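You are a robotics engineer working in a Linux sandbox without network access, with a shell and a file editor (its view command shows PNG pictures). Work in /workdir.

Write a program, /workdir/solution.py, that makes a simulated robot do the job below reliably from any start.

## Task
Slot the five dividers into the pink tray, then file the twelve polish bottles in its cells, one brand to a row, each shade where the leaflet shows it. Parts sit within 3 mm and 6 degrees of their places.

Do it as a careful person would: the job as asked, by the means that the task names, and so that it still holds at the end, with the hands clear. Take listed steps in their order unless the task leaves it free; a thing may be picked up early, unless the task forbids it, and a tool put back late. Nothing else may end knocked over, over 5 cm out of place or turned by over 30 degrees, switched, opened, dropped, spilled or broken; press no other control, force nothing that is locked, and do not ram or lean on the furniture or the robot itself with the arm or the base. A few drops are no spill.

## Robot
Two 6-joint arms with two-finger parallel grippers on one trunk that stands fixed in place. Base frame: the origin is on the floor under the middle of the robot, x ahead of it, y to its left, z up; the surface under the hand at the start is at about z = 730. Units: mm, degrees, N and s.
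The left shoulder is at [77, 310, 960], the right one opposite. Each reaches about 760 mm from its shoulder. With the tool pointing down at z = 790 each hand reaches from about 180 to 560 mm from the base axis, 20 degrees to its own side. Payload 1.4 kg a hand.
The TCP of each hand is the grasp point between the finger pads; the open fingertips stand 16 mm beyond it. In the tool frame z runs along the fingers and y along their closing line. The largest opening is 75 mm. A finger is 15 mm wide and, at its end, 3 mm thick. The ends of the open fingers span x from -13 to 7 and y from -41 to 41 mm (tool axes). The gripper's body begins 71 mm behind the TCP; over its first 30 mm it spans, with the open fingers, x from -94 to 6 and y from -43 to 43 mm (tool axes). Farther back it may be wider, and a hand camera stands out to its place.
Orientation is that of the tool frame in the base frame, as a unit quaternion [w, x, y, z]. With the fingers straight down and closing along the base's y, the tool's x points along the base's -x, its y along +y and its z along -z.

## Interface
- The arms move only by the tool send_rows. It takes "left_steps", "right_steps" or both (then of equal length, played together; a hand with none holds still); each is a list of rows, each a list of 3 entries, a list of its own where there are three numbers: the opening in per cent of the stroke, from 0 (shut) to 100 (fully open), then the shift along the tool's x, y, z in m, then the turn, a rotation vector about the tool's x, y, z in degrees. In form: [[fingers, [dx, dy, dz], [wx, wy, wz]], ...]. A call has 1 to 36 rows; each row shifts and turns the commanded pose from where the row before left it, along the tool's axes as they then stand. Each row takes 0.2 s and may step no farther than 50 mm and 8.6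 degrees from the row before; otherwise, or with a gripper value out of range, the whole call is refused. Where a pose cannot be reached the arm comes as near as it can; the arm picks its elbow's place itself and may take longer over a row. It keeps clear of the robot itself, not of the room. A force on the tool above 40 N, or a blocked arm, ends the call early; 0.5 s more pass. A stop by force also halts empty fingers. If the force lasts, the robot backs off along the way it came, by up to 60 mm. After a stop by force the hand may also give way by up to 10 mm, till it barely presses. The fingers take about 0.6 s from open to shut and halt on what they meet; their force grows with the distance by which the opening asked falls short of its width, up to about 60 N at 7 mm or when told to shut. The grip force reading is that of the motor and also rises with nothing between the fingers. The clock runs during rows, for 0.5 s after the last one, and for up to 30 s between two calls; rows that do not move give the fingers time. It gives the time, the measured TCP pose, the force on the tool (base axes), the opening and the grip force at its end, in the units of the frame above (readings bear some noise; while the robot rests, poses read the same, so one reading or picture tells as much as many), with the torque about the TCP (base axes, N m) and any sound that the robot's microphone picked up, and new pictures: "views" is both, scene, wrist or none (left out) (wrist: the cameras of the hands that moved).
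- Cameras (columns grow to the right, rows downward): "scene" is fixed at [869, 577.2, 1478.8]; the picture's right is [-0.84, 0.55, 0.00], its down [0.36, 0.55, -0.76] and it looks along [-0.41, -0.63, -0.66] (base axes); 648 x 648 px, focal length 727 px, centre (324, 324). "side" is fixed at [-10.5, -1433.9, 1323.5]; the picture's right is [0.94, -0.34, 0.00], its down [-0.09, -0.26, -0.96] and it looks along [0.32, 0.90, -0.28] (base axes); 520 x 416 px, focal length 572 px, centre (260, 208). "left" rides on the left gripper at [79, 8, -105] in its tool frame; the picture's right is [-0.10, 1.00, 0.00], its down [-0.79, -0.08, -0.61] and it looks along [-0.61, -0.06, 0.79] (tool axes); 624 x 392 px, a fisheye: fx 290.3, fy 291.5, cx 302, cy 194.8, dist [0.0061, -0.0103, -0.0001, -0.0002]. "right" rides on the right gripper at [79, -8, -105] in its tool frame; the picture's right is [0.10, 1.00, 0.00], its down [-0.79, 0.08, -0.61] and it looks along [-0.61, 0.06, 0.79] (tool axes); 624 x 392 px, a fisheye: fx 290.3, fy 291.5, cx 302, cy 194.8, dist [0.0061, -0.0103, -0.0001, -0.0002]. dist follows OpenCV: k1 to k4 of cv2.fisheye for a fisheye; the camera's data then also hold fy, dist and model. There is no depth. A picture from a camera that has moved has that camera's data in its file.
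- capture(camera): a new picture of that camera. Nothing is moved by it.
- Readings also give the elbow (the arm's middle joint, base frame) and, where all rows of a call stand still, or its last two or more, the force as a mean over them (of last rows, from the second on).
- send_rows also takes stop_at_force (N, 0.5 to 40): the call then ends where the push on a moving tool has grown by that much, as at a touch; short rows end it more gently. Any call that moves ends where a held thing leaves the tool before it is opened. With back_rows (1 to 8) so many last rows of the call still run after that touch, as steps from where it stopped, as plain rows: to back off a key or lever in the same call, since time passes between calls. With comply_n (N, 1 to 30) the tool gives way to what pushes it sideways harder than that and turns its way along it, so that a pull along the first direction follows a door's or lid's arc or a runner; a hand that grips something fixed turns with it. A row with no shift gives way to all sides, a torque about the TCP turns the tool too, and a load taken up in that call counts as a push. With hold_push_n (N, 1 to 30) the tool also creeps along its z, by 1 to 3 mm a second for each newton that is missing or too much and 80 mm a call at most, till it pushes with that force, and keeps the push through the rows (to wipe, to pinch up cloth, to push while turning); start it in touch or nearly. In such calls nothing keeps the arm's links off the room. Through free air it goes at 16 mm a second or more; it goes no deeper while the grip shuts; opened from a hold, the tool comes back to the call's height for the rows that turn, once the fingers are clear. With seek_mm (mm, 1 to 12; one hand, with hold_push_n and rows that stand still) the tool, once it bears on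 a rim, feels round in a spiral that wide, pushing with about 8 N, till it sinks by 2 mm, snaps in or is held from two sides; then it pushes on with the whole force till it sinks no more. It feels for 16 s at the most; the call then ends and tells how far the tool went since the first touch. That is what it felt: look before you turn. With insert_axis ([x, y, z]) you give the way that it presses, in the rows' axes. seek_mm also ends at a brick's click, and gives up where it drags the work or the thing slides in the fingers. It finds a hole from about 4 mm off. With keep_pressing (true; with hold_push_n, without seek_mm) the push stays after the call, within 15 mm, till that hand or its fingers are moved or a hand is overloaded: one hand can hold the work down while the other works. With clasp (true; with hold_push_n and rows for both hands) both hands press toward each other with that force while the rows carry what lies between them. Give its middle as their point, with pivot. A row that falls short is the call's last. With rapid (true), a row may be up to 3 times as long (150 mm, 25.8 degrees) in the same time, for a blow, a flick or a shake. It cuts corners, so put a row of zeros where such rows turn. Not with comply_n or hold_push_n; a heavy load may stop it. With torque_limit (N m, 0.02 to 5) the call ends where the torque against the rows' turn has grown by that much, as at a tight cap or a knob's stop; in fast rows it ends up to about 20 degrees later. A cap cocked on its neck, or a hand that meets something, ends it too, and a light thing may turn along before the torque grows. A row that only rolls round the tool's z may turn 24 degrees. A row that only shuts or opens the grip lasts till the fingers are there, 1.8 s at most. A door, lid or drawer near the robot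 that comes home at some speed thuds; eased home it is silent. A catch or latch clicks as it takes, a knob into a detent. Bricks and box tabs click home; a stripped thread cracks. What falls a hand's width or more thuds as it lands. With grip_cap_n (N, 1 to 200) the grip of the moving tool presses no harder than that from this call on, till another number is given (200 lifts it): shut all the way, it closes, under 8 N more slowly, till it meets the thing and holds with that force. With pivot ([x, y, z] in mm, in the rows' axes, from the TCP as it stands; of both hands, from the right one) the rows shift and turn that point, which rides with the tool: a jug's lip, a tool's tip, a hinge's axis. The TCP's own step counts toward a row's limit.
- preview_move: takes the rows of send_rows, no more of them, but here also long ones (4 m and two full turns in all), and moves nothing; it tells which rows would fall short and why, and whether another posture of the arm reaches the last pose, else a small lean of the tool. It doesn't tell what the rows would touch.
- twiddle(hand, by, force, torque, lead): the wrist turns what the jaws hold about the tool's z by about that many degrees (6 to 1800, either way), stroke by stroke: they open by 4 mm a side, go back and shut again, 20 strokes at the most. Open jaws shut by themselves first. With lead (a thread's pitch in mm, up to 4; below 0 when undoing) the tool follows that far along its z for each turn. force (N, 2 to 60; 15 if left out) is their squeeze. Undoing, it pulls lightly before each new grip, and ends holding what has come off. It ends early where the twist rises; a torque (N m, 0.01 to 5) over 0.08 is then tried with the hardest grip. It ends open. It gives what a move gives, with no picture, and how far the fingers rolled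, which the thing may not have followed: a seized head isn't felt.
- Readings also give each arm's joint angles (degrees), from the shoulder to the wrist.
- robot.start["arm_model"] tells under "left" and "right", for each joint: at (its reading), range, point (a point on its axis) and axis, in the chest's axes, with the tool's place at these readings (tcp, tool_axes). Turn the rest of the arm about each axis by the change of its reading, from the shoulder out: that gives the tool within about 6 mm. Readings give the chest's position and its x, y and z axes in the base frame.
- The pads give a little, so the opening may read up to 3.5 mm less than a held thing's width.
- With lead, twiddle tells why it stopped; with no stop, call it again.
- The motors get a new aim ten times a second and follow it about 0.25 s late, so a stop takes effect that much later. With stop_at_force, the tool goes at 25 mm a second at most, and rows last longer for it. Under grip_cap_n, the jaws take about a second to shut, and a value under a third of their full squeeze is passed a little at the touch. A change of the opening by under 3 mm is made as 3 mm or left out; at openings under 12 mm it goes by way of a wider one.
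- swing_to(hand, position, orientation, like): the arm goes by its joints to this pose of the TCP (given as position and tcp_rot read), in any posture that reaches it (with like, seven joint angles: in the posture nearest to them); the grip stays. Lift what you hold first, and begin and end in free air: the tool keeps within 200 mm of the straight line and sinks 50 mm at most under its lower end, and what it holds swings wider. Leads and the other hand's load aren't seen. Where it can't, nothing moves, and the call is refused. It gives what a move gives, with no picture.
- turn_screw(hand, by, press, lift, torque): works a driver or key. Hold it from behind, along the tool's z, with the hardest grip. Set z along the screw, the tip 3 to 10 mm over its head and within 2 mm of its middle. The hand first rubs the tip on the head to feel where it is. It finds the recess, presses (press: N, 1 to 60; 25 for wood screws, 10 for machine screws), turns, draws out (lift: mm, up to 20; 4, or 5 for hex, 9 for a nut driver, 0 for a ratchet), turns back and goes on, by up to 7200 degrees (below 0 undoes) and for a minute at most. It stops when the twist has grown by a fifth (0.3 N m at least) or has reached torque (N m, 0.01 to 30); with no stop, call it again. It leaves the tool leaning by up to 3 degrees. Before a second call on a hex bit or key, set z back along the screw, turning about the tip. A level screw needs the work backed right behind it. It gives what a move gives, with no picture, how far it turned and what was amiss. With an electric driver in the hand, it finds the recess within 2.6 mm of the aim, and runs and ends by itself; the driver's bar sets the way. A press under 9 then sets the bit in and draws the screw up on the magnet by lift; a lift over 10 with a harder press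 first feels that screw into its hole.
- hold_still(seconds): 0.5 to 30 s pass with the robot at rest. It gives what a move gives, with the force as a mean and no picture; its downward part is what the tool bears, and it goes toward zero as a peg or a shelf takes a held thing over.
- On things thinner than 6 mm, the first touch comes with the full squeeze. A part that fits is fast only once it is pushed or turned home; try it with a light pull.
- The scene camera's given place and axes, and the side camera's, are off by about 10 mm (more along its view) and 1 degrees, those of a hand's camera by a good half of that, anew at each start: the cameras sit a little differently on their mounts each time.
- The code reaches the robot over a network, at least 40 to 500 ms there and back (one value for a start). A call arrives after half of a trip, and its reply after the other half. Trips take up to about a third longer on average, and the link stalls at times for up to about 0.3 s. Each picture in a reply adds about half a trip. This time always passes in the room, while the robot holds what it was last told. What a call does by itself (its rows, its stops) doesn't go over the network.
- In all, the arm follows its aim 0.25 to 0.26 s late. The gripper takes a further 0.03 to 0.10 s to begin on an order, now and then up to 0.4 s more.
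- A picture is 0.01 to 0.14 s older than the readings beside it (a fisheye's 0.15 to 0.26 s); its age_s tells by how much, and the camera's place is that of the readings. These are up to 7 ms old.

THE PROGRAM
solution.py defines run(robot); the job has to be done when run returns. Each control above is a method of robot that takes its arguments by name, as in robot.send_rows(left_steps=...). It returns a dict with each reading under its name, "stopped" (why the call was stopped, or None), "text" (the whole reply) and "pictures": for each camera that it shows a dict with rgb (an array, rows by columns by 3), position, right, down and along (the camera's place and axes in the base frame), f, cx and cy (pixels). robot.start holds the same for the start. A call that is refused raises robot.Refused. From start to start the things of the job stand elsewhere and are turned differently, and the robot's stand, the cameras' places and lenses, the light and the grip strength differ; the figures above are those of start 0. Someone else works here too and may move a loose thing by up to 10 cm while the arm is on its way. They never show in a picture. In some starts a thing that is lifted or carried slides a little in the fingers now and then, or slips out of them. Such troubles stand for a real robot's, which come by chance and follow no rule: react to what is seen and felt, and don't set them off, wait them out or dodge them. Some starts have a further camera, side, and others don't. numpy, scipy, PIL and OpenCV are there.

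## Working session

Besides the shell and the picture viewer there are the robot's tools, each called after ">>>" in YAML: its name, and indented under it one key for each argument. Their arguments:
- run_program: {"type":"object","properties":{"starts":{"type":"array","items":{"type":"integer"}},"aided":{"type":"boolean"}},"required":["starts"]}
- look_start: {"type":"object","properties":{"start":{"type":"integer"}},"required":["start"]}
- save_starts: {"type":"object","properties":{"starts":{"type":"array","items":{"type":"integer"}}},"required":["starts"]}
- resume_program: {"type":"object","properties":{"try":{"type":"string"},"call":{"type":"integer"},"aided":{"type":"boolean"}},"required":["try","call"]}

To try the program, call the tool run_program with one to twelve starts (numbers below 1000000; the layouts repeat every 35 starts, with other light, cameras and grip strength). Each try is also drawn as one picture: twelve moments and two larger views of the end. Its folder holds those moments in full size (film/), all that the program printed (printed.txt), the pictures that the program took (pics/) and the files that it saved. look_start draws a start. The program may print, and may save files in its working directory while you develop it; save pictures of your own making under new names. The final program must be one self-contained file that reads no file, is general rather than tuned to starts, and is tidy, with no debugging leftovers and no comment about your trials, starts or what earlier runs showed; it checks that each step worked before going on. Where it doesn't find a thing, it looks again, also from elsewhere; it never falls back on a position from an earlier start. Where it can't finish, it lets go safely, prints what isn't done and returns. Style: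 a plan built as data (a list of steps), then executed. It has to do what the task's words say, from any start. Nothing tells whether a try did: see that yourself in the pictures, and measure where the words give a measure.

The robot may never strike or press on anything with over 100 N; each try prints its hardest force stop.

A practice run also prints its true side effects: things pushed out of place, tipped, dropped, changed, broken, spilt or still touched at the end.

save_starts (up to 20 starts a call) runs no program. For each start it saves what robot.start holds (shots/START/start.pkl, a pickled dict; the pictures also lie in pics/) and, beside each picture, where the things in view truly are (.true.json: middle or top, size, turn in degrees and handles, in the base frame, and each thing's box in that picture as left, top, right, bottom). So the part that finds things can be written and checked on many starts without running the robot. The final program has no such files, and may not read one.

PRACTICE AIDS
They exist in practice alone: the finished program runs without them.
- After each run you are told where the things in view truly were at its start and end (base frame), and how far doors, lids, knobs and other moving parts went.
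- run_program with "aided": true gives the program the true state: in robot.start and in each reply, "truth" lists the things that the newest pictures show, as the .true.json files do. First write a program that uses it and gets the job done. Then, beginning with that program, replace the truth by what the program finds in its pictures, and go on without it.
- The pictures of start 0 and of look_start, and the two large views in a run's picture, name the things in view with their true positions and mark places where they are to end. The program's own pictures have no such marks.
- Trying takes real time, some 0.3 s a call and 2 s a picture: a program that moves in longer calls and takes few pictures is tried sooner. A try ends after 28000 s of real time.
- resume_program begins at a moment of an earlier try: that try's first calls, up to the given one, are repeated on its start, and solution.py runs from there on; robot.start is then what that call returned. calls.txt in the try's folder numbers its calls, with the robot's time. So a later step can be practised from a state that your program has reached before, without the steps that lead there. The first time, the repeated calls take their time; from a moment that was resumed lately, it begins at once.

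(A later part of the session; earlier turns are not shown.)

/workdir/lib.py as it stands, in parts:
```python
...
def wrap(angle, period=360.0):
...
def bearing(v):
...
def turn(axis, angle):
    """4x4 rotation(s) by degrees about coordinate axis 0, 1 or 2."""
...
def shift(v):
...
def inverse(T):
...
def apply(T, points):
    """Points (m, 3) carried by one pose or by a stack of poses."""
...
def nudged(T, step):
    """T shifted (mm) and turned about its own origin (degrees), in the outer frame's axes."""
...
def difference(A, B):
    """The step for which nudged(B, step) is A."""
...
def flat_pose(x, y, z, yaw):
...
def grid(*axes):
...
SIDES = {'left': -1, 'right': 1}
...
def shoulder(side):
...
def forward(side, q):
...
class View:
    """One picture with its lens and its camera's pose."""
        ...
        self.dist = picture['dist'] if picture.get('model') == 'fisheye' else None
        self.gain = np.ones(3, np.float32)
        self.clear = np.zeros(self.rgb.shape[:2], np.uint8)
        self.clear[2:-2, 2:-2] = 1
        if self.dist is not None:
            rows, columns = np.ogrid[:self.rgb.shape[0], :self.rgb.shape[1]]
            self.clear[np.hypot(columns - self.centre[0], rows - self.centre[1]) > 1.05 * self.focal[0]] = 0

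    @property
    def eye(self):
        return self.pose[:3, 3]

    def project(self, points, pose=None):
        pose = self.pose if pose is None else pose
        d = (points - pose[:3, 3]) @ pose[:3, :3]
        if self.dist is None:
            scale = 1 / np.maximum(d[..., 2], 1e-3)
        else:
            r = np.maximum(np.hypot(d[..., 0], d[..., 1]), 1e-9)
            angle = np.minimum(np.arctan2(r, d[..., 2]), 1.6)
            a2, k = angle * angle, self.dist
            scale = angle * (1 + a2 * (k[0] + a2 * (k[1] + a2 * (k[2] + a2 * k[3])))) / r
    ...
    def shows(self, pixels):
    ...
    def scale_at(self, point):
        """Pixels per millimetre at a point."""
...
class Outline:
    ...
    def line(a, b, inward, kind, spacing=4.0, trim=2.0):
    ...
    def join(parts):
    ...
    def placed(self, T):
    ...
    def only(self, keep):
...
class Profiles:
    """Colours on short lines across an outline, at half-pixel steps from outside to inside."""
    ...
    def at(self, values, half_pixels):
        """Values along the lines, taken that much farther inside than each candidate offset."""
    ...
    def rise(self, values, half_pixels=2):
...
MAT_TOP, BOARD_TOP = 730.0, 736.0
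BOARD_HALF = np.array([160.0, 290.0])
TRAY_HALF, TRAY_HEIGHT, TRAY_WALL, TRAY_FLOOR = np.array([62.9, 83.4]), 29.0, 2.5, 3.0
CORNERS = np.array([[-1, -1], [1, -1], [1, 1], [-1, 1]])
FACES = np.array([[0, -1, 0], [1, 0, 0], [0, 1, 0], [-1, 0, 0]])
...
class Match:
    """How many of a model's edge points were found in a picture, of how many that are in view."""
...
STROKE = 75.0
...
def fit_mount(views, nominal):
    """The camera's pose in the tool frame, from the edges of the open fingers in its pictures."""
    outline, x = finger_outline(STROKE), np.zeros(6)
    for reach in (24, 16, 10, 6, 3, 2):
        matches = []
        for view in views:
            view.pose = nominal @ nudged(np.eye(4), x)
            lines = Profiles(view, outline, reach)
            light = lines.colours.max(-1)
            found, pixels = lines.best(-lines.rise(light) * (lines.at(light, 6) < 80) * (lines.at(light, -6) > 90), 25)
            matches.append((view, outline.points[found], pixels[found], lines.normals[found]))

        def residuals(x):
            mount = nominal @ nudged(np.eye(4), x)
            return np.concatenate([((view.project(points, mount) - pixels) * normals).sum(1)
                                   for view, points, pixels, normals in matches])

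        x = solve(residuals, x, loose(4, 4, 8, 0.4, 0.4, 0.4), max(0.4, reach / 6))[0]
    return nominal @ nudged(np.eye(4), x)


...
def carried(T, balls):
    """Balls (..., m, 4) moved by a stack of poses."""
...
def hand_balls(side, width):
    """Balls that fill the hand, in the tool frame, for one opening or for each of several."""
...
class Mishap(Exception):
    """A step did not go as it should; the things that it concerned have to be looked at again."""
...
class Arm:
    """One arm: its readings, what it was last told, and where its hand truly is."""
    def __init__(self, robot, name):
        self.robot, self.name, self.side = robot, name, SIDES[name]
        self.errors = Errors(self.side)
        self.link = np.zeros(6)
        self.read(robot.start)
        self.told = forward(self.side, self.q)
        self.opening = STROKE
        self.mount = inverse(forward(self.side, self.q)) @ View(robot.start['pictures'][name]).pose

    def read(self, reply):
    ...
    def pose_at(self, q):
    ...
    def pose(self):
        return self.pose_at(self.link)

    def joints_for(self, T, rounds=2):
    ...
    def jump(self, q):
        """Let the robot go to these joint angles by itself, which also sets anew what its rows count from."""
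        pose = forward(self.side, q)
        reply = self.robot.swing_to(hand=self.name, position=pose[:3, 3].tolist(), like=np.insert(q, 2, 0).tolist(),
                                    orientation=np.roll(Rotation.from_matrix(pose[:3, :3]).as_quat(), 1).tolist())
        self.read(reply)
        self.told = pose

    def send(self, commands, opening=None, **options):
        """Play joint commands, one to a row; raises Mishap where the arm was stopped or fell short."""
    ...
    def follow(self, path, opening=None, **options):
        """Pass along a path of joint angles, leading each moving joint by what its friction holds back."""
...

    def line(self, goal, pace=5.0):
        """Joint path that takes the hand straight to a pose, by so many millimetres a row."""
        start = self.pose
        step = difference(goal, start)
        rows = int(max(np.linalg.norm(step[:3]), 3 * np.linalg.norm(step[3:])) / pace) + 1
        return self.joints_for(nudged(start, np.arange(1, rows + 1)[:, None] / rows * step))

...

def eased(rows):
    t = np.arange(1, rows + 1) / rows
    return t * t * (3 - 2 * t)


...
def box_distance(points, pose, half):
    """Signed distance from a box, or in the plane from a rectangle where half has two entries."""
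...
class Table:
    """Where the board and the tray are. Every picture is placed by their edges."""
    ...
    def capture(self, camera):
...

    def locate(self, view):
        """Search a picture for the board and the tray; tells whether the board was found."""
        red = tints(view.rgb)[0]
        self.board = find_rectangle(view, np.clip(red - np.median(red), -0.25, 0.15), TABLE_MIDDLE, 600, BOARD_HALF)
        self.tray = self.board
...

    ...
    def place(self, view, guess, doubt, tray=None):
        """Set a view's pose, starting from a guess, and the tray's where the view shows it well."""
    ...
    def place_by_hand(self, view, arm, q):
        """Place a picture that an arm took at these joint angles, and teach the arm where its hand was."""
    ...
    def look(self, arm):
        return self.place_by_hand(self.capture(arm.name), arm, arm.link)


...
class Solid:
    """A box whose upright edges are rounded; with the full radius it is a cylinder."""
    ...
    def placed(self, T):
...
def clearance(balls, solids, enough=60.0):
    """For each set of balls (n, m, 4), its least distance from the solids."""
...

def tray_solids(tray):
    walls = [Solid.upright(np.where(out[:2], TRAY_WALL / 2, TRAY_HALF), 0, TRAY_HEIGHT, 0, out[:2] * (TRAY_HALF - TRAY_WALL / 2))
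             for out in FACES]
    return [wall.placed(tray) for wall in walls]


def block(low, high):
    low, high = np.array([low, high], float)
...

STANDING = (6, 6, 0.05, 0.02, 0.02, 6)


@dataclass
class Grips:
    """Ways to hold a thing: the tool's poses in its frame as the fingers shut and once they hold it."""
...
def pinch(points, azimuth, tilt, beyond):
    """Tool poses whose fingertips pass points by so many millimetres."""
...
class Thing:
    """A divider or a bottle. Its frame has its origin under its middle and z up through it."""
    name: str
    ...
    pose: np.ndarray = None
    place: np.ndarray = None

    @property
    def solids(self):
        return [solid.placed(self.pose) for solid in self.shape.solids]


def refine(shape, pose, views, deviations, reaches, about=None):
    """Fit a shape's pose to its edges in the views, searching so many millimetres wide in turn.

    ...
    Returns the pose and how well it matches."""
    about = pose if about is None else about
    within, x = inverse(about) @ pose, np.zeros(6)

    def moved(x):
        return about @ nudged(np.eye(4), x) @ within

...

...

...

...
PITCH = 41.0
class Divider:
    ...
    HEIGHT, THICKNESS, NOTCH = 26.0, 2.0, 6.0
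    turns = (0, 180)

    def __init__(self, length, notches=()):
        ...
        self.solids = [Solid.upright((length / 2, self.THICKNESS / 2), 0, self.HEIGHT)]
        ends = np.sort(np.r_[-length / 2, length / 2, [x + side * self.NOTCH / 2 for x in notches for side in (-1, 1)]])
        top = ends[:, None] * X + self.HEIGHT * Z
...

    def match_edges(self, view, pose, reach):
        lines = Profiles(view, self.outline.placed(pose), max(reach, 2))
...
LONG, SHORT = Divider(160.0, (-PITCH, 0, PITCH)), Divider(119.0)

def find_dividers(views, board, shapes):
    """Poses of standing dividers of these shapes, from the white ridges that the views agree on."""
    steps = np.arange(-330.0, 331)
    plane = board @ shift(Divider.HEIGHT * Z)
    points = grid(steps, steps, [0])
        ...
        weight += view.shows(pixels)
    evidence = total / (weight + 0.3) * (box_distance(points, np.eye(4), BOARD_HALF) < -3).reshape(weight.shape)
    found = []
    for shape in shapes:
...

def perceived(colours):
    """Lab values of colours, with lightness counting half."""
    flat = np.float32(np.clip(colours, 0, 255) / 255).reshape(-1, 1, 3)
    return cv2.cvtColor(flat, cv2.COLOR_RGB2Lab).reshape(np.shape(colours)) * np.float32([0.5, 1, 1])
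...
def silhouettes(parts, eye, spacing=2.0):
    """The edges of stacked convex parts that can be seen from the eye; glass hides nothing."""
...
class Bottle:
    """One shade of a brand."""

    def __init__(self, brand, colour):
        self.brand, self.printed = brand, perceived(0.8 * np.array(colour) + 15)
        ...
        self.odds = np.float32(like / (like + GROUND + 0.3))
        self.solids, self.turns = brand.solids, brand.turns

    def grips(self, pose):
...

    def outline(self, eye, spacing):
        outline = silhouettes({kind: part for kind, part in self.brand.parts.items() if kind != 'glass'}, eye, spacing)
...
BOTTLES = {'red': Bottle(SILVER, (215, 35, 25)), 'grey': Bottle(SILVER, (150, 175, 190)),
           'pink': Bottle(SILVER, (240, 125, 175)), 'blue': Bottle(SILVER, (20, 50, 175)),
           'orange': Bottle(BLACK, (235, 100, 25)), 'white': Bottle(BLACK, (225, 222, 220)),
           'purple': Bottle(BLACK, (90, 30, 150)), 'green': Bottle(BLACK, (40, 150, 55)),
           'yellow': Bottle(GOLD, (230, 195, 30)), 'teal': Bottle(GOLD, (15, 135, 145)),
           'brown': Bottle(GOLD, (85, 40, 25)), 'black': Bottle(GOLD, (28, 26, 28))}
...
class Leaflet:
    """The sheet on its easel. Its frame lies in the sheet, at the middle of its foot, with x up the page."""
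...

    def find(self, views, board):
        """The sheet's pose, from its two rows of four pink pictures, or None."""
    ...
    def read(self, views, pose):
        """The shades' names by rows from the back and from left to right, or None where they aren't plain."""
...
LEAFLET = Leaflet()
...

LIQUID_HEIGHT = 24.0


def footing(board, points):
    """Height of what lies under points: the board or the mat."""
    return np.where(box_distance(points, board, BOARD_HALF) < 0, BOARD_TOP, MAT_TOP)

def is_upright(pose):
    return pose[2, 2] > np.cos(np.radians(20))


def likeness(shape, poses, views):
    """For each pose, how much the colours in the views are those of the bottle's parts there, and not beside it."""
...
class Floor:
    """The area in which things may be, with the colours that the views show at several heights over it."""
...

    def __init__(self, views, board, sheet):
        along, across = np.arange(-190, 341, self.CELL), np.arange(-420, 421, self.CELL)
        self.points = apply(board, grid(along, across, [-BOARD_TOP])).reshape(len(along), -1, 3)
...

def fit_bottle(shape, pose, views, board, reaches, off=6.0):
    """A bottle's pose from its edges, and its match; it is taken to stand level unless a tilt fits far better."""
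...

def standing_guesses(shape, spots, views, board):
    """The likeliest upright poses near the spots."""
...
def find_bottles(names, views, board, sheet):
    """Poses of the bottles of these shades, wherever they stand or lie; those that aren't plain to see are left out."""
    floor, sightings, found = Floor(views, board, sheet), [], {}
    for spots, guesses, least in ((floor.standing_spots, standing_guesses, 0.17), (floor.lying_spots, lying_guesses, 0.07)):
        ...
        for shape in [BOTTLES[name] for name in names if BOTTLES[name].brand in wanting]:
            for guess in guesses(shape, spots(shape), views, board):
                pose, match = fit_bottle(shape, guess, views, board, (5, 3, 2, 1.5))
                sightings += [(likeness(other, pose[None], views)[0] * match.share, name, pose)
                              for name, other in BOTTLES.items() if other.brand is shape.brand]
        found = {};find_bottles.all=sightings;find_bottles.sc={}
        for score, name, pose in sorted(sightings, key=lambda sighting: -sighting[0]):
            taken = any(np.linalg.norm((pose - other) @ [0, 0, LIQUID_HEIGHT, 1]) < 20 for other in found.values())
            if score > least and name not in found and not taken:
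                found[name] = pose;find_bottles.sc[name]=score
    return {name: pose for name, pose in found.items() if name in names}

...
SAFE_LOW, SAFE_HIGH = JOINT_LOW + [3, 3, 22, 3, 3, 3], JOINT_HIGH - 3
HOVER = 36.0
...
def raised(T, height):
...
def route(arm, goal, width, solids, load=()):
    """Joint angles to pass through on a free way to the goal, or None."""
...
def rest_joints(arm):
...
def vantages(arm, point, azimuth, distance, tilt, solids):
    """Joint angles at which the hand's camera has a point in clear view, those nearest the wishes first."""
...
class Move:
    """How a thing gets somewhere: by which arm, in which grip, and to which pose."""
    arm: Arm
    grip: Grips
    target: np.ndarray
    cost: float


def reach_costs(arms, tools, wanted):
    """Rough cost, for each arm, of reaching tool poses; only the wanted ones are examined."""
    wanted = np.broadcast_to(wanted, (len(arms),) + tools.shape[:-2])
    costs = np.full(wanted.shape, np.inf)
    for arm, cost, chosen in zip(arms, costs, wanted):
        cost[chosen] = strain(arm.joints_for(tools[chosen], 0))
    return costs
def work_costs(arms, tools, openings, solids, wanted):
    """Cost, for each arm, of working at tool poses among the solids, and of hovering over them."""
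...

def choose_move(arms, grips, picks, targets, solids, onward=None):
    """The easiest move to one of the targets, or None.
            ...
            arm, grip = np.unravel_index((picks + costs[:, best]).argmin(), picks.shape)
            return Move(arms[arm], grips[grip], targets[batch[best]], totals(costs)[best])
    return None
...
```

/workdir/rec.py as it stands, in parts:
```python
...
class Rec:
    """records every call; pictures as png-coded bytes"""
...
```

```bash
cd /workdir && cat src/l_search.py | sed -n 1,16p && python3 - <<'E'
def sub(p,a,b):
    s=open(p).read();assert a in s,(p,a);open(p,'w').write(s.replace(a,b))
# footing moves into Table
s=open('src/l_search.py').read();a=s.index('def footing');b=s.index('def likeness');s=s[:a]+s[b:]
s=s.replace('footing(board, ','table.footing(').replace('views, board, reaches','views, table, reaches').replace('views, board):','views, table):').replace('views, board, sheet):\n    """Poses','views, table, sheet):\n    """Poses').replace('Floor(views, board, sheet)','Floor(views, table.board, sheet)').replace('spots(shape), views, board)','spots(shape), views, table)').replace('guess, views, board, (5, 3, 2, 1.5))','guess, views, table, (5, 3, 2, 1.5))')
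a=s.index('def fit_bottle');b=s.index('def standing_guesses');s=s[:a]+s[b:]
s=s.replace('fit_bottle(shape, guess, views, table, (5, 3, 2, 1.5))','shape.fit(guess, views, table)').replace('LIQUID_HEIGHT = 24.0\n\n','')
s=s.replace('found = {};find_bottles.all=sightings;find_bottles.sc={}','found = {}\n        find_bottles.all=sightings;find_bottles.sc={} #DBG').replace('found[name] = pose;find_bottles.sc[name]=score','found[name] = pose\n                find_bottles.sc[name]=score #DBG')
open('src/l_search.py','w').write(s)
sub('src/f_table.py','''    def locate(self, view):''','''    def footing(self, points):
        """Height of what lies under points: the tray's floor, the board or the mat."""
        return (np.where(box_distance(points, self.board, BOARD_HALF) < 0, BOARD_TOP, MAT_TOP)
                + TRAY_FLOOR * self.in_tray(points))

    def in_tray(self, points):
        return box_distance(points, self.tray, TRAY_HALF) < 0

    def locate(self, view):''')
sub('src/f_table.py','''        return self.place_by_hand(self.capture(arm.name), arm, arm.link)''','''        view = self.place_by_hand(self.capture(arm.name), arm, arm.link)
        arm.trim = view.tool @ inverse(arm.pose_at(arm.link))
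        return view''')
sub('src/c_board.py','29.0, 2.5, 3.0','29.0, 2.5, 4.0')
sub('src/e_arm.py','''        self.link = np.zeros(6)
''','''        self.link, self.trim = np.zeros(6), np.eye(4)
''')
sub('src/e_arm.py','''        return self.pose_at(self.link)
''','''        """Where the hand is, by the model of its errors and by what its camera saw last."""
        return self.trim @ self.pose_at(self.link)
''')
s=open('src/e_arm.py').read();a=s.index('    def line(self');b=s.index('def eased')
s=s[:a]+'''    def glide(self, goal, pace=5.0):
        """Take the hand straight to a pose nearby, by so many millimetres a row."""
        start = self.pose
        step = difference(goal, start)
        rows = int(max(np.linalg.norm(step[:3]), 3 * np.linalg.norm(step[3:])) / pace) + 1
        self.follow(self.joints_for(inverse(self.trim) @ nudged(start, np.arange(1, rows + 1)[:, None] / rows * step), 3))

    def swing(self, stations, opening=None):
        """Go by the joints through these angles, slowing at each."""
        path, self.trim = [self.link], np.eye(4)
        for q in stations:
            step = difference(forward(self.side, q), forward(self.side, path[-1]))
            rows = max(np.linalg.norm(step[:3]) / 45, np.linalg.norm(step[3:]) / 8, np.abs(q - path[-1]).max() / 12)
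            path += list(path[-1] + eased(int(1.5 * rows) + 3)[:, None] * (q - path[-1]))
        self.follow(path, opening)

    def set_fingers(self, opening):
        self.send([self.q] * 4, opening)


'''+s[b:]
s=s.replace("        self.told = pose\n","        self.told, self.trim = pose, np.eye(4)\n")
open('src/e_arm.py','w').write(s)
sub('src/h_things.py','''STANDING = (6, 6, 0.05, 0.02, 0.02, 6)

''','''
def is_upright(pose):
    return pose[2, 2] > np.cos(np.radians(20))

''')
sub('src/h_things.py','''    place: np.ndarray = None
''','''    place: np.ndarray = None
    views: list = field(default_factory=list)
    examined: bool = False
''')
sub('src/i_divider.py','''    turns = (0, 180)
''','''    turns, descent, aim = (0, 180), (46, 28, -2), 1.2
''')
sub('src/i_divider.py','''        ends = np.sort(''','''        self.ends = grid([-length / 2, length / 2], [0], [0])
        self.feet = [Solid.upright((6, 9), 0, 10, 0, (side * (length / 2 - 15), 0)) for side in (-1, 1)]
        self.middle = self.HEIGHT / 2 * Z
        ends = np.sort(''')
sub('src/i_divider.py','''    def match_edges(self, view, pose, reach):''','''    def fit(self, pose, views, table):
        level = flat_pose(*pose[:2, 3], table.footing(pose[:3, 3]), bearing(pose[:3, 0]))
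        return refine(self, level, views, (6, 6, 0.05, 0.02, 0.02, 6), (5, 3, 2, 1))

    def fit_held(self, pose, view):
        return refine(self, pose, [view], (3, 1.5, 0.05, 0.02, 0.02, 1), (4, 2, 1))

    def match_edges(self, view, pose, reach):''')
sub('src/j_bottle.py','''    """One shade of a brand."""
''','''    """One shade of a brand."""
    descent, aim, ends = (44, -1.5), 1.6, grid([0], [0], [0, 40])
''')
sub('src/j_bottle.py','''        self.solids, self.turns = brand.solids, brand.turns
''','''        self.solids, self.turns, self.middle = brand.solids, brand.turns, brand.height / 2 * Z
''')
sub('src/j_bottle.py','''    def outline(self, eye, spacing):''','''    def fit(self, pose, views, table, reaches=(5, 3, 2, 1.5)):
        """The pose that the edges show, and its match; a bottle stands level unless a tilt fits far better."""
        about = pose @ shift(LIQUID_HEIGHT * Z)
        if not is_upright(pose):
            return refine(self, pose, views, (3, 6, 6, 12, 6, 0.02), reaches, about)
        level = flat_pose(*pose[:2, 3], table.footing(pose[:3, 3]), bearing(pose[:3, 0]))
        standing = refine(self, level, views, (6, 6, 0.05, 0.02, 0.02, 0.02), reaches)
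        if standing[1].share > 0.55:
            return standing
        tilted = refine(self, pose, views, (6, 6, 3, 6, 6, 0.02), reaches, about)
        return tilted if tilted[1].share > standing[1].share + 0.1 else standing

    def fit_held(self, pose, view):
        return refine(self, pose, [view], (2, 0.7, 2.5, 0.5, 4, 0.5), (6, 4, 2.5, 1.5, 1), view.tool)

    def face_score(self, pose, view):
        """How plainly a view shows edges where those of the glass's foot and of the liquid would be."""
        outline = silhouettes(self.brand.parts, apply(inverse(pose), view.eye), 1.5)
        outline = outline.only(np.isin(outline.kinds, ('glass', 'liquid')))
        lines = Profiles(view, outline.placed(pose), 0)
        looks = cv2.blur(perceived(lines.colours), (1, 5))
        step = np.linalg.norm(lines.rise(looks, 1) + lines.rise(looks, 2), axis=-1)[:, 0] / 2
        ridge = np.linalg.norm(lines.at(looks, 0) - (lines.at(looks, 3) + lines.at(looks, -3)) / 2, axis=-1)[:, 0]
        edge = np.hypot(step, ridge)
        glass = lines.shown[:, 0] & (outline.kinds == 'glass') & (outline.points[:, 2] < 18)
        liquid = lines.shown[:, 0] & (outline.kinds == 'liquid')
        return (edge / (edge + 3))[glass].sum() / max(glass.sum(), 10) + 0.1 * step[liquid].sum() / max(liquid.sum(), 10)

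    def fit_faces(self, pose, views):
        """The pose of a standing bottle, turned as the views show its flat faces."""
        yaws = np.arange(0, self.turns[1], 6.0)
        scores = np.zeros(len(yaws))
        for view in views:
            own = refine(self, pose, [view], (0.7, 0.7, 0.05, 0.02, 0.02, 0.02), (1.5, 1))[0]
            scores += [self.face_score(own @ turn(2, yaw), view) for yaw in yaws]
        fine = np.arange(0, self.turns[1], 0.25)
        smooth = np.exp(-0.5 * (wrap(fine[:, None] - yaws, self.turns[1]) / 7.5) ** 2) @ scores
        return pose @ turn(2, fine[smooth.argmax()])

    def outline(self, eye, spacing):''')
sub('src/j_bottle.py','''

def perceived(colours):''','''
LIQUID_HEIGHT = 24.0


def perceived(colours):''')
sub('src/h_things.py','''    about = pose if about is None else about
''','''    about = pose if about is None else about
    if not views:
        return pose, Match(0, 0)
''')
sub('src/l_search.py','shape.fit(guess, views, table)','shape.fit(guess, closest(views, apply(guess, shape.middle)), table)')
sub('src/h_things.py','''def refine(''','''def closest(views, point, count=6):
    """The views that show a point largest."""
    return sorted((view for view in views if view.shows(view.project(point))), key=lambda view: -view.scale_at(point))[:count]


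def refine(''')
sub('src/h_things.py','''    @property
    def solids(self):''','''    @property
    def middle(self):
        return apply(self.pose, self.shape.middle)

    @property
    def solids(self):''')
sub('src/m_space.py','''    """How a thing gets somewhere: by which arm, in which grip, and to which pose."""
''','''    """How a thing gets somewhere: by which arm, in which grip, and to which pose."""
    thing: Thing
''')
sub('src/m_space.py','def choose_move(arms, grips,','def choose_move(arms, thing, grips,')
sub('src/m_space.py','Move(arms[arm], grips','Move(thing, arms[arm], grips')
sub('src/m_space.py','''    cost: float

''','''    cost: float

    def sweep(self):
        """Balls that fill the hand where it takes the thing and where it leaves it, and the thing there."""
        tools = np.array([self.thing.pose @ self.grip.taking, self.target @ self.grip.holding])
        hand = carried(np.concatenate([tools, raised(tools, HOVER)]), hand_balls(self.arm.side, self.grip.opening))
        return np.vstack([*hand, *(solid.placed(self.target).balls() for solid in self.thing.shape.solids)])

''')
sub('src/g_solids.py','''def tray_solids(tray):
    walls = [Solid.upright(np.where(out[:2], TRAY_WALL / 2, TRAY_HALF), 0, TRAY_HEIGHT, 0, out[:2] * (TRAY_HALF - TRAY_WALL / 2))
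             for out in FACES]
    return [wall.placed(tray) for wall in walls]


''','')
sub('src/i_divider.py','def find_dividers(views, board, shapes):','def find_dividers(views, table, shapes):')
sub('src/i_divider.py','plane = board @','plane = table.board @')
sub('src/i_divider.py','''    evidence = total / (weight + 0.3) * (box_distance(points, np.eye(4), BOARD_HALF) < -3).reshape(weight.shape)
''','''    free = (box_distance(points, np.eye(4), BOARD_HALF) < -3) & ~table.in_tray(apply(plane, points))
    evidence = total / (weight + 0.3) * free.reshape(weight.shape)
''')
E
cat > src/n_scene.py <<'E'
# ---------------------------------------------------------- what is where

SLOTS = [(LONG, flat_pose(x, 0, TRAY_FLOOR, 90)) for x in (PITCH / 2, -PITCH / 2)]
SLOTS += [(SHORT, flat_pose(0, y, TRAY_FLOOR, 0)) for y in (0, PITCH, -PITCH)]
EASY, DETOUR = 14.0, 6.0


def cell(row, column):
    """A bottle's place in the tray's frame; rows count from the back, columns from the left."""
    return flat_pose((1 - row) * PITCH, (1.5 - column) * PITCH, TRAY_FLOOR, 90)


class Tray:
    """The tray as a thing that can be drawn nearer by one of its walls."""
    middle = TRAY_HEIGHT / 2 * Z
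    solids = [Solid.upright(np.where(out[:2], TRAY_WALL / 2, TRAY_HALF), 0, TRAY_HEIGHT, 0, out[:2] * (TRAY_HALF - TRAY_WALL / 2))
              for out in FACES]

    def grips(self, pose):
        x, side, tilt = grid([-PITCH, 0], [-1, 1], np.arange(0, 46, 5)).T
        poses = pinch(np.c_[x, side * (TRAY_HALF[1] - TRAY_WALL / 2), 0 * x] + (TRAY_HEIGHT - 6) * Z, 0, tilt, 6)
        return Grips(poses, poses, np.full(len(poses), TRAY_WALL), tilt / 15)

    def fit(self, pose, views, table):
        return table.tray, views[-1].match['tray']


class Scene:
    """The things on the table as they were last seen, and how to move one among the others."""

    def __init__(self, table, arms):
        self.table, self.arms = table, arms
        self.tray, self.home = Thing('tray', Tray(), table.tray), table.tray
        self.sheet, self.things, self.feet = None, [], []

    def follow_tray(self):
        """Let the things in the tray go along with what was last learnt of its place."""
        for thing in self.things:
            if thing.pose is not None and box_distance(thing.middle, self.tray.pose, TRAY_HALF) < 0:
                thing.pose = self.table.tray @ inverse(self.tray.pose) @ thing.pose
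        self.tray.pose = self.table.tray

    def solids(self, *without):
        ground = [block([-900, -900, -100], [900, 900, MAT_TOP - BOARD_TOP]), block([*-BOARD_HALF, -100], [*BOARD_HALF, 0])]
        known = [thing for thing in (self.tray, *self.things) if thing.pose is not None and thing not in without]
        return ([solid.placed(self.table.board) for solid in ground] + [solid.placed(self.sheet) for solid in Leaflet.solids]
                + self.feet + [solid for thing in known for solid in thing.solids])

    def loose_bottles(self):
        return [thing for thing in self.things
                if isinstance(thing.shape, Bottle) and thing.pose is not None and not self.table.in_tray(thing.middle)]

    def misplacement(self, thing):
        """How far a thing is from its place, in millimetres and in degrees."""
        centred = shift(thing.shape.middle)
        steps = [difference(thing.pose @ centred, self.table.tray @ thing.place @ turn(2, k) @ centred) for k in thing.shape.turns]
        if len(steps) > 4:
            return np.linalg.norm(steps[0][:3]), np.degrees(np.arccos(min(thing.pose[2, 2], 1)))
        return np.linalg.norm(steps[0][:3]), min(np.linalg.norm(step[3:]) for step in steps)

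    def is_seated(self, thing):
        return thing.pose is not None and np.less(self.misplacement(thing), (2.2, 4)).all()

    def free_spots(self, thing, radius):
        """Points on the board with nothing else within a radius."""
        points = apply(self.table.board, grid(np.arange(-130, 131, 26), np.arange(-255, 256, 30), [0]))
        balls = np.concatenate([points[:, None] + [10 * Z, 35 * Z, 60 * Z], np.zeros((len(points), 3, 1))], -1)
        return points[(clearance(balls, self.solids(thing)[2:], 99) > radius) & ~self.table.in_tray(points)]

    def standing_places(self, thing, step):
        return (shift(self.free_spots(thing, 32))[:, None] @ turn(2, np.arange(0, 360, step))).reshape(-1, 4, 4)

    def lying_places(self, thing):
        middles = shift(self.free_spots(thing, 55) + thing.shape.brand.half[1] * Z)[:, None] @ turn(2, np.arange(0, 360, 30))
        return middles.reshape(-1, 4, 4) @ turn(1, 90) @ shift(-thing.shape.middle)

    def picks(self, thing, solids):
        """A thing's grips, and the cost of taking it in each by each arm."""
        grips = thing.shape.grips(thing.pose)
        return grips, grips.cost + work_costs(self.arms, thing.pose @ grips.taking, grips.opening, solids, True)

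    def own_move(self, thing, solids, tray):
        """The first move of the easiest way that stands a thing up or takes it to its place in a tray, or None."""
        grips, picks = self.picks(thing, solids)
        upright = is_upright(thing.pose)
        goals = tray @ thing.place @ turn(2, thing.shape.turns) if upright else self.standing_places(thing, 30)
        move = choose_move(self.arms, thing, grips, picks, goals, solids)
        if isinstance(thing.shape, Divider) or not np.isfinite(picks).any() or move and move.cost < EASY:
            return move
        stops = self.standing_places(thing, 20) if upright else self.lying_places(thing)
        some_goals = goals[::len(goals) // 40 | 1, None]
        onward = work_costs(self.arms, some_goals @ grips.holding, grips.opening, solids, upright | (grips.cost < 1)).min(1)
        detour = choose_move(self.arms, thing, grips, picks, stops, solids, onward + grips.cost + DETOUR)
        return min(filter(None, (move, detour)), key=lambda move: move.cost, default=None)

    def tray_move(self, thing, without):
        """A move that draws the tray within reach for a thing and leaves it near where it was found, or None."""
        solids = self.solids(self.tray, thing, *without)
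        targets = [self.home @ shift([-pull, 0, 0]) for pull in (0, 20, 30, 40)]
        moves = [(move.cost + 2 * k, k) for k, target in enumerate(targets) if (move := self.own_move(thing, solids, target))]
        if not moves or np.linalg.norm(difference(targets[min(moves)[1]], self.tray.pose)) < 6:
            return None
        solids = self.solids(self.tray, *without)
        return choose_move(self.arms, self.tray, *self.picks(self.tray, solids), targets[min(moves)[1]][None], solids)

    def clearing_move(self, bottle, sweep):
        """A move that takes a bottle out of the way of balls, or None."""
        solids = self.solids(bottle)
        if not is_upright(bottle.pose):
            return self.own_move(bottle, solids, self.table.tray)
        places = self.standing_places(bottle, 30)
        apart = np.linalg.norm(places[:, None, :2, 3] - sweep[:, :2], axis=-1) - sweep[:, 3]
        return choose_move(self.arms, bottle, *self.picks(bottle, solids), places[apart.min(1) > 40], solids)

    def next_move(self, thing):
        """The next move toward getting a thing to its place: its own, or that of the tray or of a bottle in the way."""
        move = self.own_move(thing, self.solids(thing), self.table.tray)
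        if move:
            return move
        others = [bottle for bottle in self.loose_bottles() if bottle is not thing]
        move = self.own_move(thing, self.solids(thing, *others), self.table.tray)
        if move is None and is_upright(thing.pose):
            move = self.tray_move(thing, others)
        if move is None:
            return None
        sweep = move.sweep()
        gap, bottle = min(((clearance(sweep[None], other.solids)[0], other) for other in others),
                          key=lambda pair: pair[0], default=(99, None))
        return self.clearing_move(bottle, sweep) if gap < 6 else move
E
cat > src/o_worker.py <<'E'
# ------------------------------------------------------------------ working

TOUR = (((-70, -70), 75, 290, 5), ((-60, -190), 10, 360, 5), ((20, -330), -35, 300, 10),
        ((190, -250), -10, 330, 15), ((140, -30), 45, 300, 15), ((270, -90), 0, 320, 30))


class Lost(Mishap):
    """A thing is not where it was seen last."""


class Worker:
    """Looks at the table and moves things on it, one arm at a time."""

    def __init__(self, robot):
        self.robot, self.table = robot, Table(robot)
        self.arms = [Arm(robot, name) for name in SIDES]
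        self.scene = self.busy = self.held = self.hold = None

    # ---- getting about

    def travel(self, arm, q, opening, solids, load=()):
        if self.busy not in (None, arm):
            self.park(solids)
        self.busy = arm
        stations = route(arm, q, max(opening, 0), solids, load)
        if stations is None:
            raise Mishap(f'the {arm.name} arm has no free way')
        arm.swing(stations, opening)

    def park(self, solids):
        if self.busy:
            self.travel(self.busy, rest_joints(self.busy), self.busy.opening, solids)
            self.busy = None

    def recover(self, arm):
        """Raise a hand that was stopped, and set anew what its rows count from."""
        arm.glide(raised(arm.pose, HOVER), 8)
        arm.jump(np.clip(arm.q, SAFE_LOW, SAFE_HIGH))

    # ---- looking

    def look(self, arm):
        view = self.table.look(arm)
        self.remember([view])
        log('look',arm.name,'b%.2f t%.2f'%(view.match['board'].share,view.match['tray'].share),'trim',difference(arm.pose,arm.pose_at(arm.link)),'tray',difference(self.table.tray,self.table.board)[[0,1,5]]) #DBG
        return view

    def remember(self, views):
        self.scene.follow_tray()
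        for thing in self.scene.things:
            if thing.pose is not None and thing is not self.held:
                thing.views = closest(thing.views + [view for view in views if view.placed], thing.middle, 8)

    def tour(self, stops):
        """Views from high over the table, by both arms; a stop is a point on the board and how to look at it."""
        board, views = self.table.board, []
        solids = [block([-900, -900, -100], [900, 900, 94]).placed(board), block([230, -900, 0], [900, 900, 300]).placed(board)]
        for arm in sorted(self.arms, key=lambda arm: arm is not self.busy):
            pictures = []
            for (x, y), azimuth, distance, tilt in stops:
                for q in vantages(arm, apply(board, np.array([x, y * arm.side, 20])), azimuth * arm.side, distance, tilt, solids)[:1]:
                    self.travel(arm, q, STROKE, solids)
                    pictures.append((self.table.capture(arm.name), arm.link))
            if not arm.errors.records:
                arm.mount = fit_mount([view for view, _ in pictures], arm.mount)
            views += [self.table.place_by_hand(view, arm, q) for view, q in pictures]
        return [view for view in views if view.placed]

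    def find_things(self, views):
        """Look in the views for everything that isn't seen to be in its place."""
        scene, table = self.scene, self.table
        scene.follow_tray()
        sought = [thing for thing in scene.things if not scene.is_seated(thing)]
        dividers = [thing for thing in sought if isinstance(thing.shape, Divider)]
        poses = find_bottles([thing.name for thing in sought if thing not in dividers], views, table, scene.sheet)
        for divider, pose in zip(dividers, find_dividers(views, table, [divider.shape for divider in dividers])):
            if pose is not None:
                poses[divider.name] = divider.shape.fit(pose, views, table)[0]
        for thing in sought:
            thing.pose, thing.views, thing.examined = poses.get(thing.name), [], False
            log('found',thing.name,None if thing.pose is None else (thing.middle,thing.pose[:3,2])) #DBG
        self.remember(views)

    def recognise(self, thing, views):
        """Fit a thing's pose to fresh views; raises Lost where they don't show it."""
        pose, match = thing.shape.fit(thing.pose, views, self.table)
        log('recognise',thing.name,difference(pose,thing.pose),'%.2f'%match.share,match.expected) #DBG
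        if match.share < 0.25:
            thing.pose = None
            raise Lost(f'the {thing.name} is not where it was')
        thing.pose = pose

    def visit(self, arm, point, swing, distance, tilt):
        """Look at a point from a direction that is swung aside from the arm's own; None where it can't."""
        solids = self.scene.solids()
        for q in vantages(arm, point, bearing(point - shoulder(arm.side)) + swing, distance, tilt, solids)[:1]:
            self.travel(arm, q, STROKE, solids)
            return self.look(arm)

    def nearest_arm(self, point):
        return min(self.arms, key=lambda arm: np.linalg.norm(point - shoulder(arm.side)) - 60 * (arm is self.busy))

    def examine(self, bottle):
        """Look at a bottle from several sides, to tell just how it lies or how its faces are turned."""
        arm = self.nearest_arm(bottle.middle)
        views = [view for swing in (-50, 0, 50) if (view := self.visit(arm, bottle.middle, swing, 170, 20))]
        self.recognise(bottle, views)
        if is_upright(bottle.pose):
            bottle.pose = bottle.shape.fit_faces(bottle.pose, bottle.views)
            log('faces',bottle.name,'%.1f'%bearing(bottle.pose[:3,0]),np.array([v.scale_at(bottle.middle) for v in bottle.views])) #DBG
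        bottle.examined = True

    # ---- handling

    def take(self, move):
        """Shut the fingers on a thing; tells whether it was where the move had been planned for."""
        thing, arm, grip = move.thing, move.arm, move.grip
        planned = thing.pose
        self.travel(arm, arm.joints_for(raised(planned @ grip.taking, HOVER)), grip.opening, self.scene.solids())
        self.recognise(thing, [self.look(arm)])
        if np.linalg.norm(difference(thing.pose @ grip.taking, planned @ grip.taking)) > 8:
            return False
        arm.glide(thing.pose @ grip.taking, 6)
        self.hold = inverse(grip.holding) @ inverse(thing.pose @ grip.taking) @ thing.pose
        miss = difference(inverse(thing.pose @ grip.taking) @ arm.pose, np.eye(4))
        self.hold = inverse(nudged(np.eye(4), miss * [1, 0, 1, 0, 1, 0])) @ self.hold
        arm.set_fingers(0)
        log('take',thing.name,'miss',miss,'width %.1f/%.1f'%(arm.width,grip.width)) #DBG
        if not max(0.6, grip.width - 5) < arm.width < grip.width + 4:
            self.release(arm, grip)
            thing.examined = False
            raise Mishap(f'the fingers missed the {thing.name}')
        self.held = thing
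        return True

    def release(self, arm, grip):
        self.held = None
        arm.set_fingers(grip.opening)
        arm.glide(raised(arm.pose, HOVER), 7)

    def watch(self, arm):
        """Look at the held thing and at what lies below it."""
        view = self.look(arm)
        pose, match = self.held.shape.fit_held(view.tool @ self.hold, view)
        log('held',difference(inverse(view.tool)@pose@inverse(self.hold),np.eye(4)),'%.2f'%match.share,match.expected,'w %.1f'%arm.width) #DBG
        if match.share > 0.25:
            self.hold = inverse(view.tool) @ pose
        return view

    def bring(self, move, target):
        """Carry the held thing over a target and let it down there, aiming anew from each picture."""
        thing, arm, shape, table = move.thing, move.arm, move.thing.shape, self.table
        in_tray = table.in_tray(target[:3, 3])
        local = inverse(table.tray) @ target

        def aim(height):
            return raised(table.tray @ local if in_tray else target, height)

        def error(height):
            return apply(arm.pose @ self.hold, shape.ends) - apply(aim(height), shape.ends)

        load = [carried(self.hold, solid.balls()) for solid in shape.solids]
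        self.travel(arm, arm.joints_for(aim(shape.descent[0]) @ inverse(self.hold)), 0, self.scene.solids(thing), load)
        view = self.watch(arm)
        log('over',error(shape.descent[0]).ravel()) #DBG
        if in_tray and not view.has_tray or np.abs(error(shape.descent[0])).max() > 12:
            raise Mishap('the tray is not where it was')
        for height in shape.descent[1:]:
            for attempt in range(4):
                arm.glide(aim(height) @ inverse(self.hold), 4)
                self.watch(arm)
                off = error(max(height, 0))
                log('down',height,off.ravel()) #DBG
                if np.linalg.norm(off[:, :2], axis=1).max() < (shape.aim + 0.3 * attempt if in_tray else 6) and off[:, 2].max() < 2.5:
                    break
                arm.glide(raised(arm.pose, 14), 7)
            else:
                raise Mishap(f'the {thing.name} would not go in')

    def carry(self, move):
        thing, arm = move.thing, move.arm
        log('MOVE',thing.name,arm.name,'%.1f'%move.cost,'grip',move.grip.holding[:3,3],move.grip.holding[:3,2],'to',move.target[:3,3],move.target[:3,2]) #DBG
        if not self.take(move):
            return
        if thing is self.scene.tray:
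            arm.glide(move.target @ inverse(self.hold), 3)
            self.table.tray = arm.pose @ self.hold
            self.table.tray = flat_pose(*self.table.tray[:2, 3], BOARD_TOP, bearing(self.table.tray[:3, 0]))
        else:
            arm.glide(raised(arm.pose, HOVER), 7)
            self.bring(move, move.target)
        thing.pose, thing.views = arm.pose @ self.hold, []
        self.release(arm, move.grip)
        self.recognise(thing, [self.look(arm)])
        thing.examined = self.table.in_tray(thing.middle)

    def put_in_place(self, thing):
        """Move a thing, and what is in its way, till it is seen to be in its place; tells whether it is."""
        for _ in range(12):
            if self.scene.is_seated(thing):
                log('SEATED',thing.name,np.array(self.scene.misplacement(thing))) #DBG
                return True
            try:
                if thing.pose is None:
                    self.find_things(self.tour(TOUR))
                    continue
                if isinstance(thing.shape, Bottle) and not thing.examined and not (is_upright(thing.pose) and len(thing.shape.turns) > 4):
                    self.examine(thing)
                move = self.scene.next_move(thing)
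                if move is None:
                    return False
                self.carry(move)
            except Mishap as mishap:
                log('MISHAP',mishap) #DBG
                print('MISHAP',self.robot.n,mishap) #DBG
                if self.held:
                    self.release(self.busy, move.grip)
                    thing.pose = None
                self.recover(self.busy)
        return False

    def get_ready(self):
        for arm in sorted(self.arms, key=lambda arm: -arm.side * arm.pose[1, 3]):
            arm.jump(rest_joints(arm))
        if not self.table.locate(View(self.robot.start['pictures']['scene'])):
            self.table.locate(self.table.capture('scene'))
        views = self.tour(TOUR)
        scene = self.scene = Scene(self.table, self.arms)
        scene.sheet = LEAFLET.find(views, self.table.board)
        rows = LEAFLET.read(views, scene.sheet)
        scene.things = [Thing(f'divider {k + 1}', shape, place=place) for k, (shape, place) in enumerate(SLOTS)]
        for row, names in enumerate(rows):
            columns = sorted(range(4), key=lambda column: abs((self.table.tray @ cell(row, column))[1, 3]))
            scene.things += [Thing(names[column], BOTTLES[names[column]], place=cell(row, column)) for column in columns]
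        self.find_things(views)
        scene.feet = [foot.placed(thing.pose) for thing in scene.things[:len(SLOTS)] if thing.pose is not None for foot in thing.shape.feet]


def run(robot):
    robot = debug(robot) #DBG
    worker = Worker(robot)
    worker.get_ready()
    for thing in worker.scene.things:
        if not worker.put_in_place(thing):
            print('Not done:', thing.name)
    worker.park(worker.scene.solids())
    finish(worker) #DBG
E
cat > x_dbg.py <<'E'
import sys;sys.path.insert(0,'/workdir')
import pickle as _p,time as _t
from rec import Rec
np.set_printoptions(precision=1,suppress=True,linewidth=220)
_R=[]
def debug(robot):
    _R[:]=[Rec(robot),open('log.txt','w')];return _R[0]
def log(*a):
    if _R: print(_R[0].n,*a,file=_R[1],flush=True)
def finish(w):
    _p.dump(dict(board=w.table.board,tray=w.table.tray,things={t.name:(t.pose,t.place) for t in w.scene.things}),open('end.pkl','wb'))
E
cat > build.py <<'E'
import glob,sys
src='\n\n'.join(open(f).read() for f in sorted(glob.glob('/workdir/src/*.py')))
dbg=src+'\n\n'+open('/workdir/x_dbg.py').read()
open('/workdir/lib.py','w').write(dbg)
if sys.argv[1:]==['final']: out=''.join(l for l in src.splitlines(True) if '#DBG' not in l)
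else: out=dbg+('\n\n'+open(sys.argv[1]).read() if sys.argv[1:] else '')
open('/workdir/solution.py','w').write(out)
E
python3 build.py; cat > t56.py <<'E'
import pickle,sys,time
from lib import *
np.set_printoptions(precision=0,suppress=True,linewidth=200)
def world(s):
    tb,A,lf,order,F,D=pickle.load(open(f'cache/world{s}.pkl','rb'))
    for a in A: a.errors.usual=np.median([r[1] for r in a.errors.records],0)[:3];a.trim=np.eye(4)
    sc=Scene(tb,A);sc.sheet=lf
    for (sh,slot),p in zip(SLOTS,D):
        sc.things.append(Thing('div',sh,p,slot));sc.feet+=[f.placed(p) for f in sh.feet]
    for r,row in enumerate(order):
        cols=sorted(range(4),key=lambda c:abs((tb.tray@cell(r,c))[1,3]))
        sc.things+=[Thing(row[c],BOTTLES[row[c]],F[row[c]],cell(r,c)) for c in cols]
    return sc
if __name__=='__main__':
  for s in map(int,sys.argv[1:]):
    sc=world(s);out=[];t0=time.time();n=0
    for t in sc.things:
        o=[]
        for k in range(8):
            m=sc.next_move(t)
            if m is None: o.append('NONE'+('' if is_upright(t.pose) else 'L'));break
            a=m.arm;u=m.thing;a.link=rest_joints(a);q0=a.joints_for(raised(u.pose@m.grip.taking,HOVER))
            r=route(a,q0,m.grip.opening,sc.solids());a.link=q0
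            if u is sc.tray: r2=1;o.append('pull%.0f'%np.linalg.norm(m.target[:3,3]-u.pose[:3,3]));sc.table.tray=m.target;sc.follow_tray()
            else: r2=route(a,a.joints_for(raised(m.target,u.shape.descent[0])@m.grip.holding),0,sc.solids(u),[carried(inverse(m.grip.holding),x.balls()) for x in u.shape.solids])
            o.append('%s%s%.0f%s%s'%('' if u is t else '['+u.name+']',m.arm.name[0],m.cost,'' if r else '!R1','' if r2 else '!R2'));u.pose=m.target;n+=1
            if sc.is_seated(t): break
        t.pose=sc.table.tray@t.place
        if len(o)>1 or m is None or m.cost>10 or '!' in o[0]: out.append(t.name+':'+','.join(o))
    print(s,n,'%.0fs'%(time.time()-t0),' '.join(out),flush=True)
E
export OMP_NUM_THREADS=1 OPENBLAS_NUM_THREADS=1; timeout 550 python3 t56.py 0 1 2 3 4 5 6 7 8 9 10 11 12 13 14 > /tmp/a.txt 2>&1 & timeout 550 python3 t56.py 16 17 19 20 21 23 25 26 27 29 30 32 33 34 > /tmp/b.txt 2>&1; wait; cat /tmp/a.txt /tmp/b.txt
```

```text
# ------------------------------------------------------- looking for bottles

LIQUID_HEIGHT = 24.0


def footing(board, points):
    """Height of what lies under points: the board or the mat."""
    return np.where(box_distance(points, board, BOARD_HALF) < 0, BOARD_TOP, MAT_TOP)


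def is_upright(pose):
    return pose[2, 2] > np.cos(np.radians(20))


def likeness(shape, poses, views):
    """For each pose, how much the colours in the views are those of the bottle's parts there, and not beside it."""
0 17 6s 
1 23 18s div:[orange]l0,l4 grey:r21,l2,r3 red:r20,r2,l3 white:r2,l2
2 23 23s grey:l10,r2,l1 brown:r17,l3,l1 yellow:r14,l3,l1
3 19 13s grey:r13,r4,r2
4 20 17s green:r8,l3 yellow:r14,l3,r1
5 21 14s grey:l15,r2,r2 pink:r13,r2,l4
6 23 15s div:pull40,[tray]l2,l9 red:r10,l2 black:l23,r3,r3 yellow:r24,l3,l1
7 21 14s black:l23,r3,l2 yellow:r16,l3,l1
8 19 15s white:r5,l1 green:r7,l2
9 20 16s green:r14,r2,l2 yellow:r4,l1
10 20 14s div:[grey]l1,l7 red:r29,l3,l4
11 21 17s pink:r15,l2,l1 yellow:r14,l3,l2
12 23 19s div:r12 pink:r16,l2,r2 red:r14,l2,r4 brown:r20,l3,r1
13 21 15s brown:r17,l3,r1 black:l17,r3,l3
14 21 15s red:r15,r2,l2 grey:r13,r2,l3
16 18 13s green:r5,l1
17 18 13s white:r5,l1
19 21 16s div:r12 green:r15,r3,l2 yellow:r13,l3,l1
20 19 13s grey:l13,r2,l1
21 21 14s pink:[yellow]r2,[brown]r2,r24,l2,r5
23 18 10s white:r5,l1
25 19 14s yellow:r14,l4,l1
26 17 10s 
27 17 8s 
29 21 16s grey:l17,r2,l2 yellow:r15,l3,l1
30 18 10s pink:r16,l2,l2 black:NONEL
32 21 16s red:r13,l2,l1 grey:l12,l2,r2
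33 21 18s pink:r14,l2,l1 yellow:r13,r3,l1
34 19 12s black:r20,l3,l1
```

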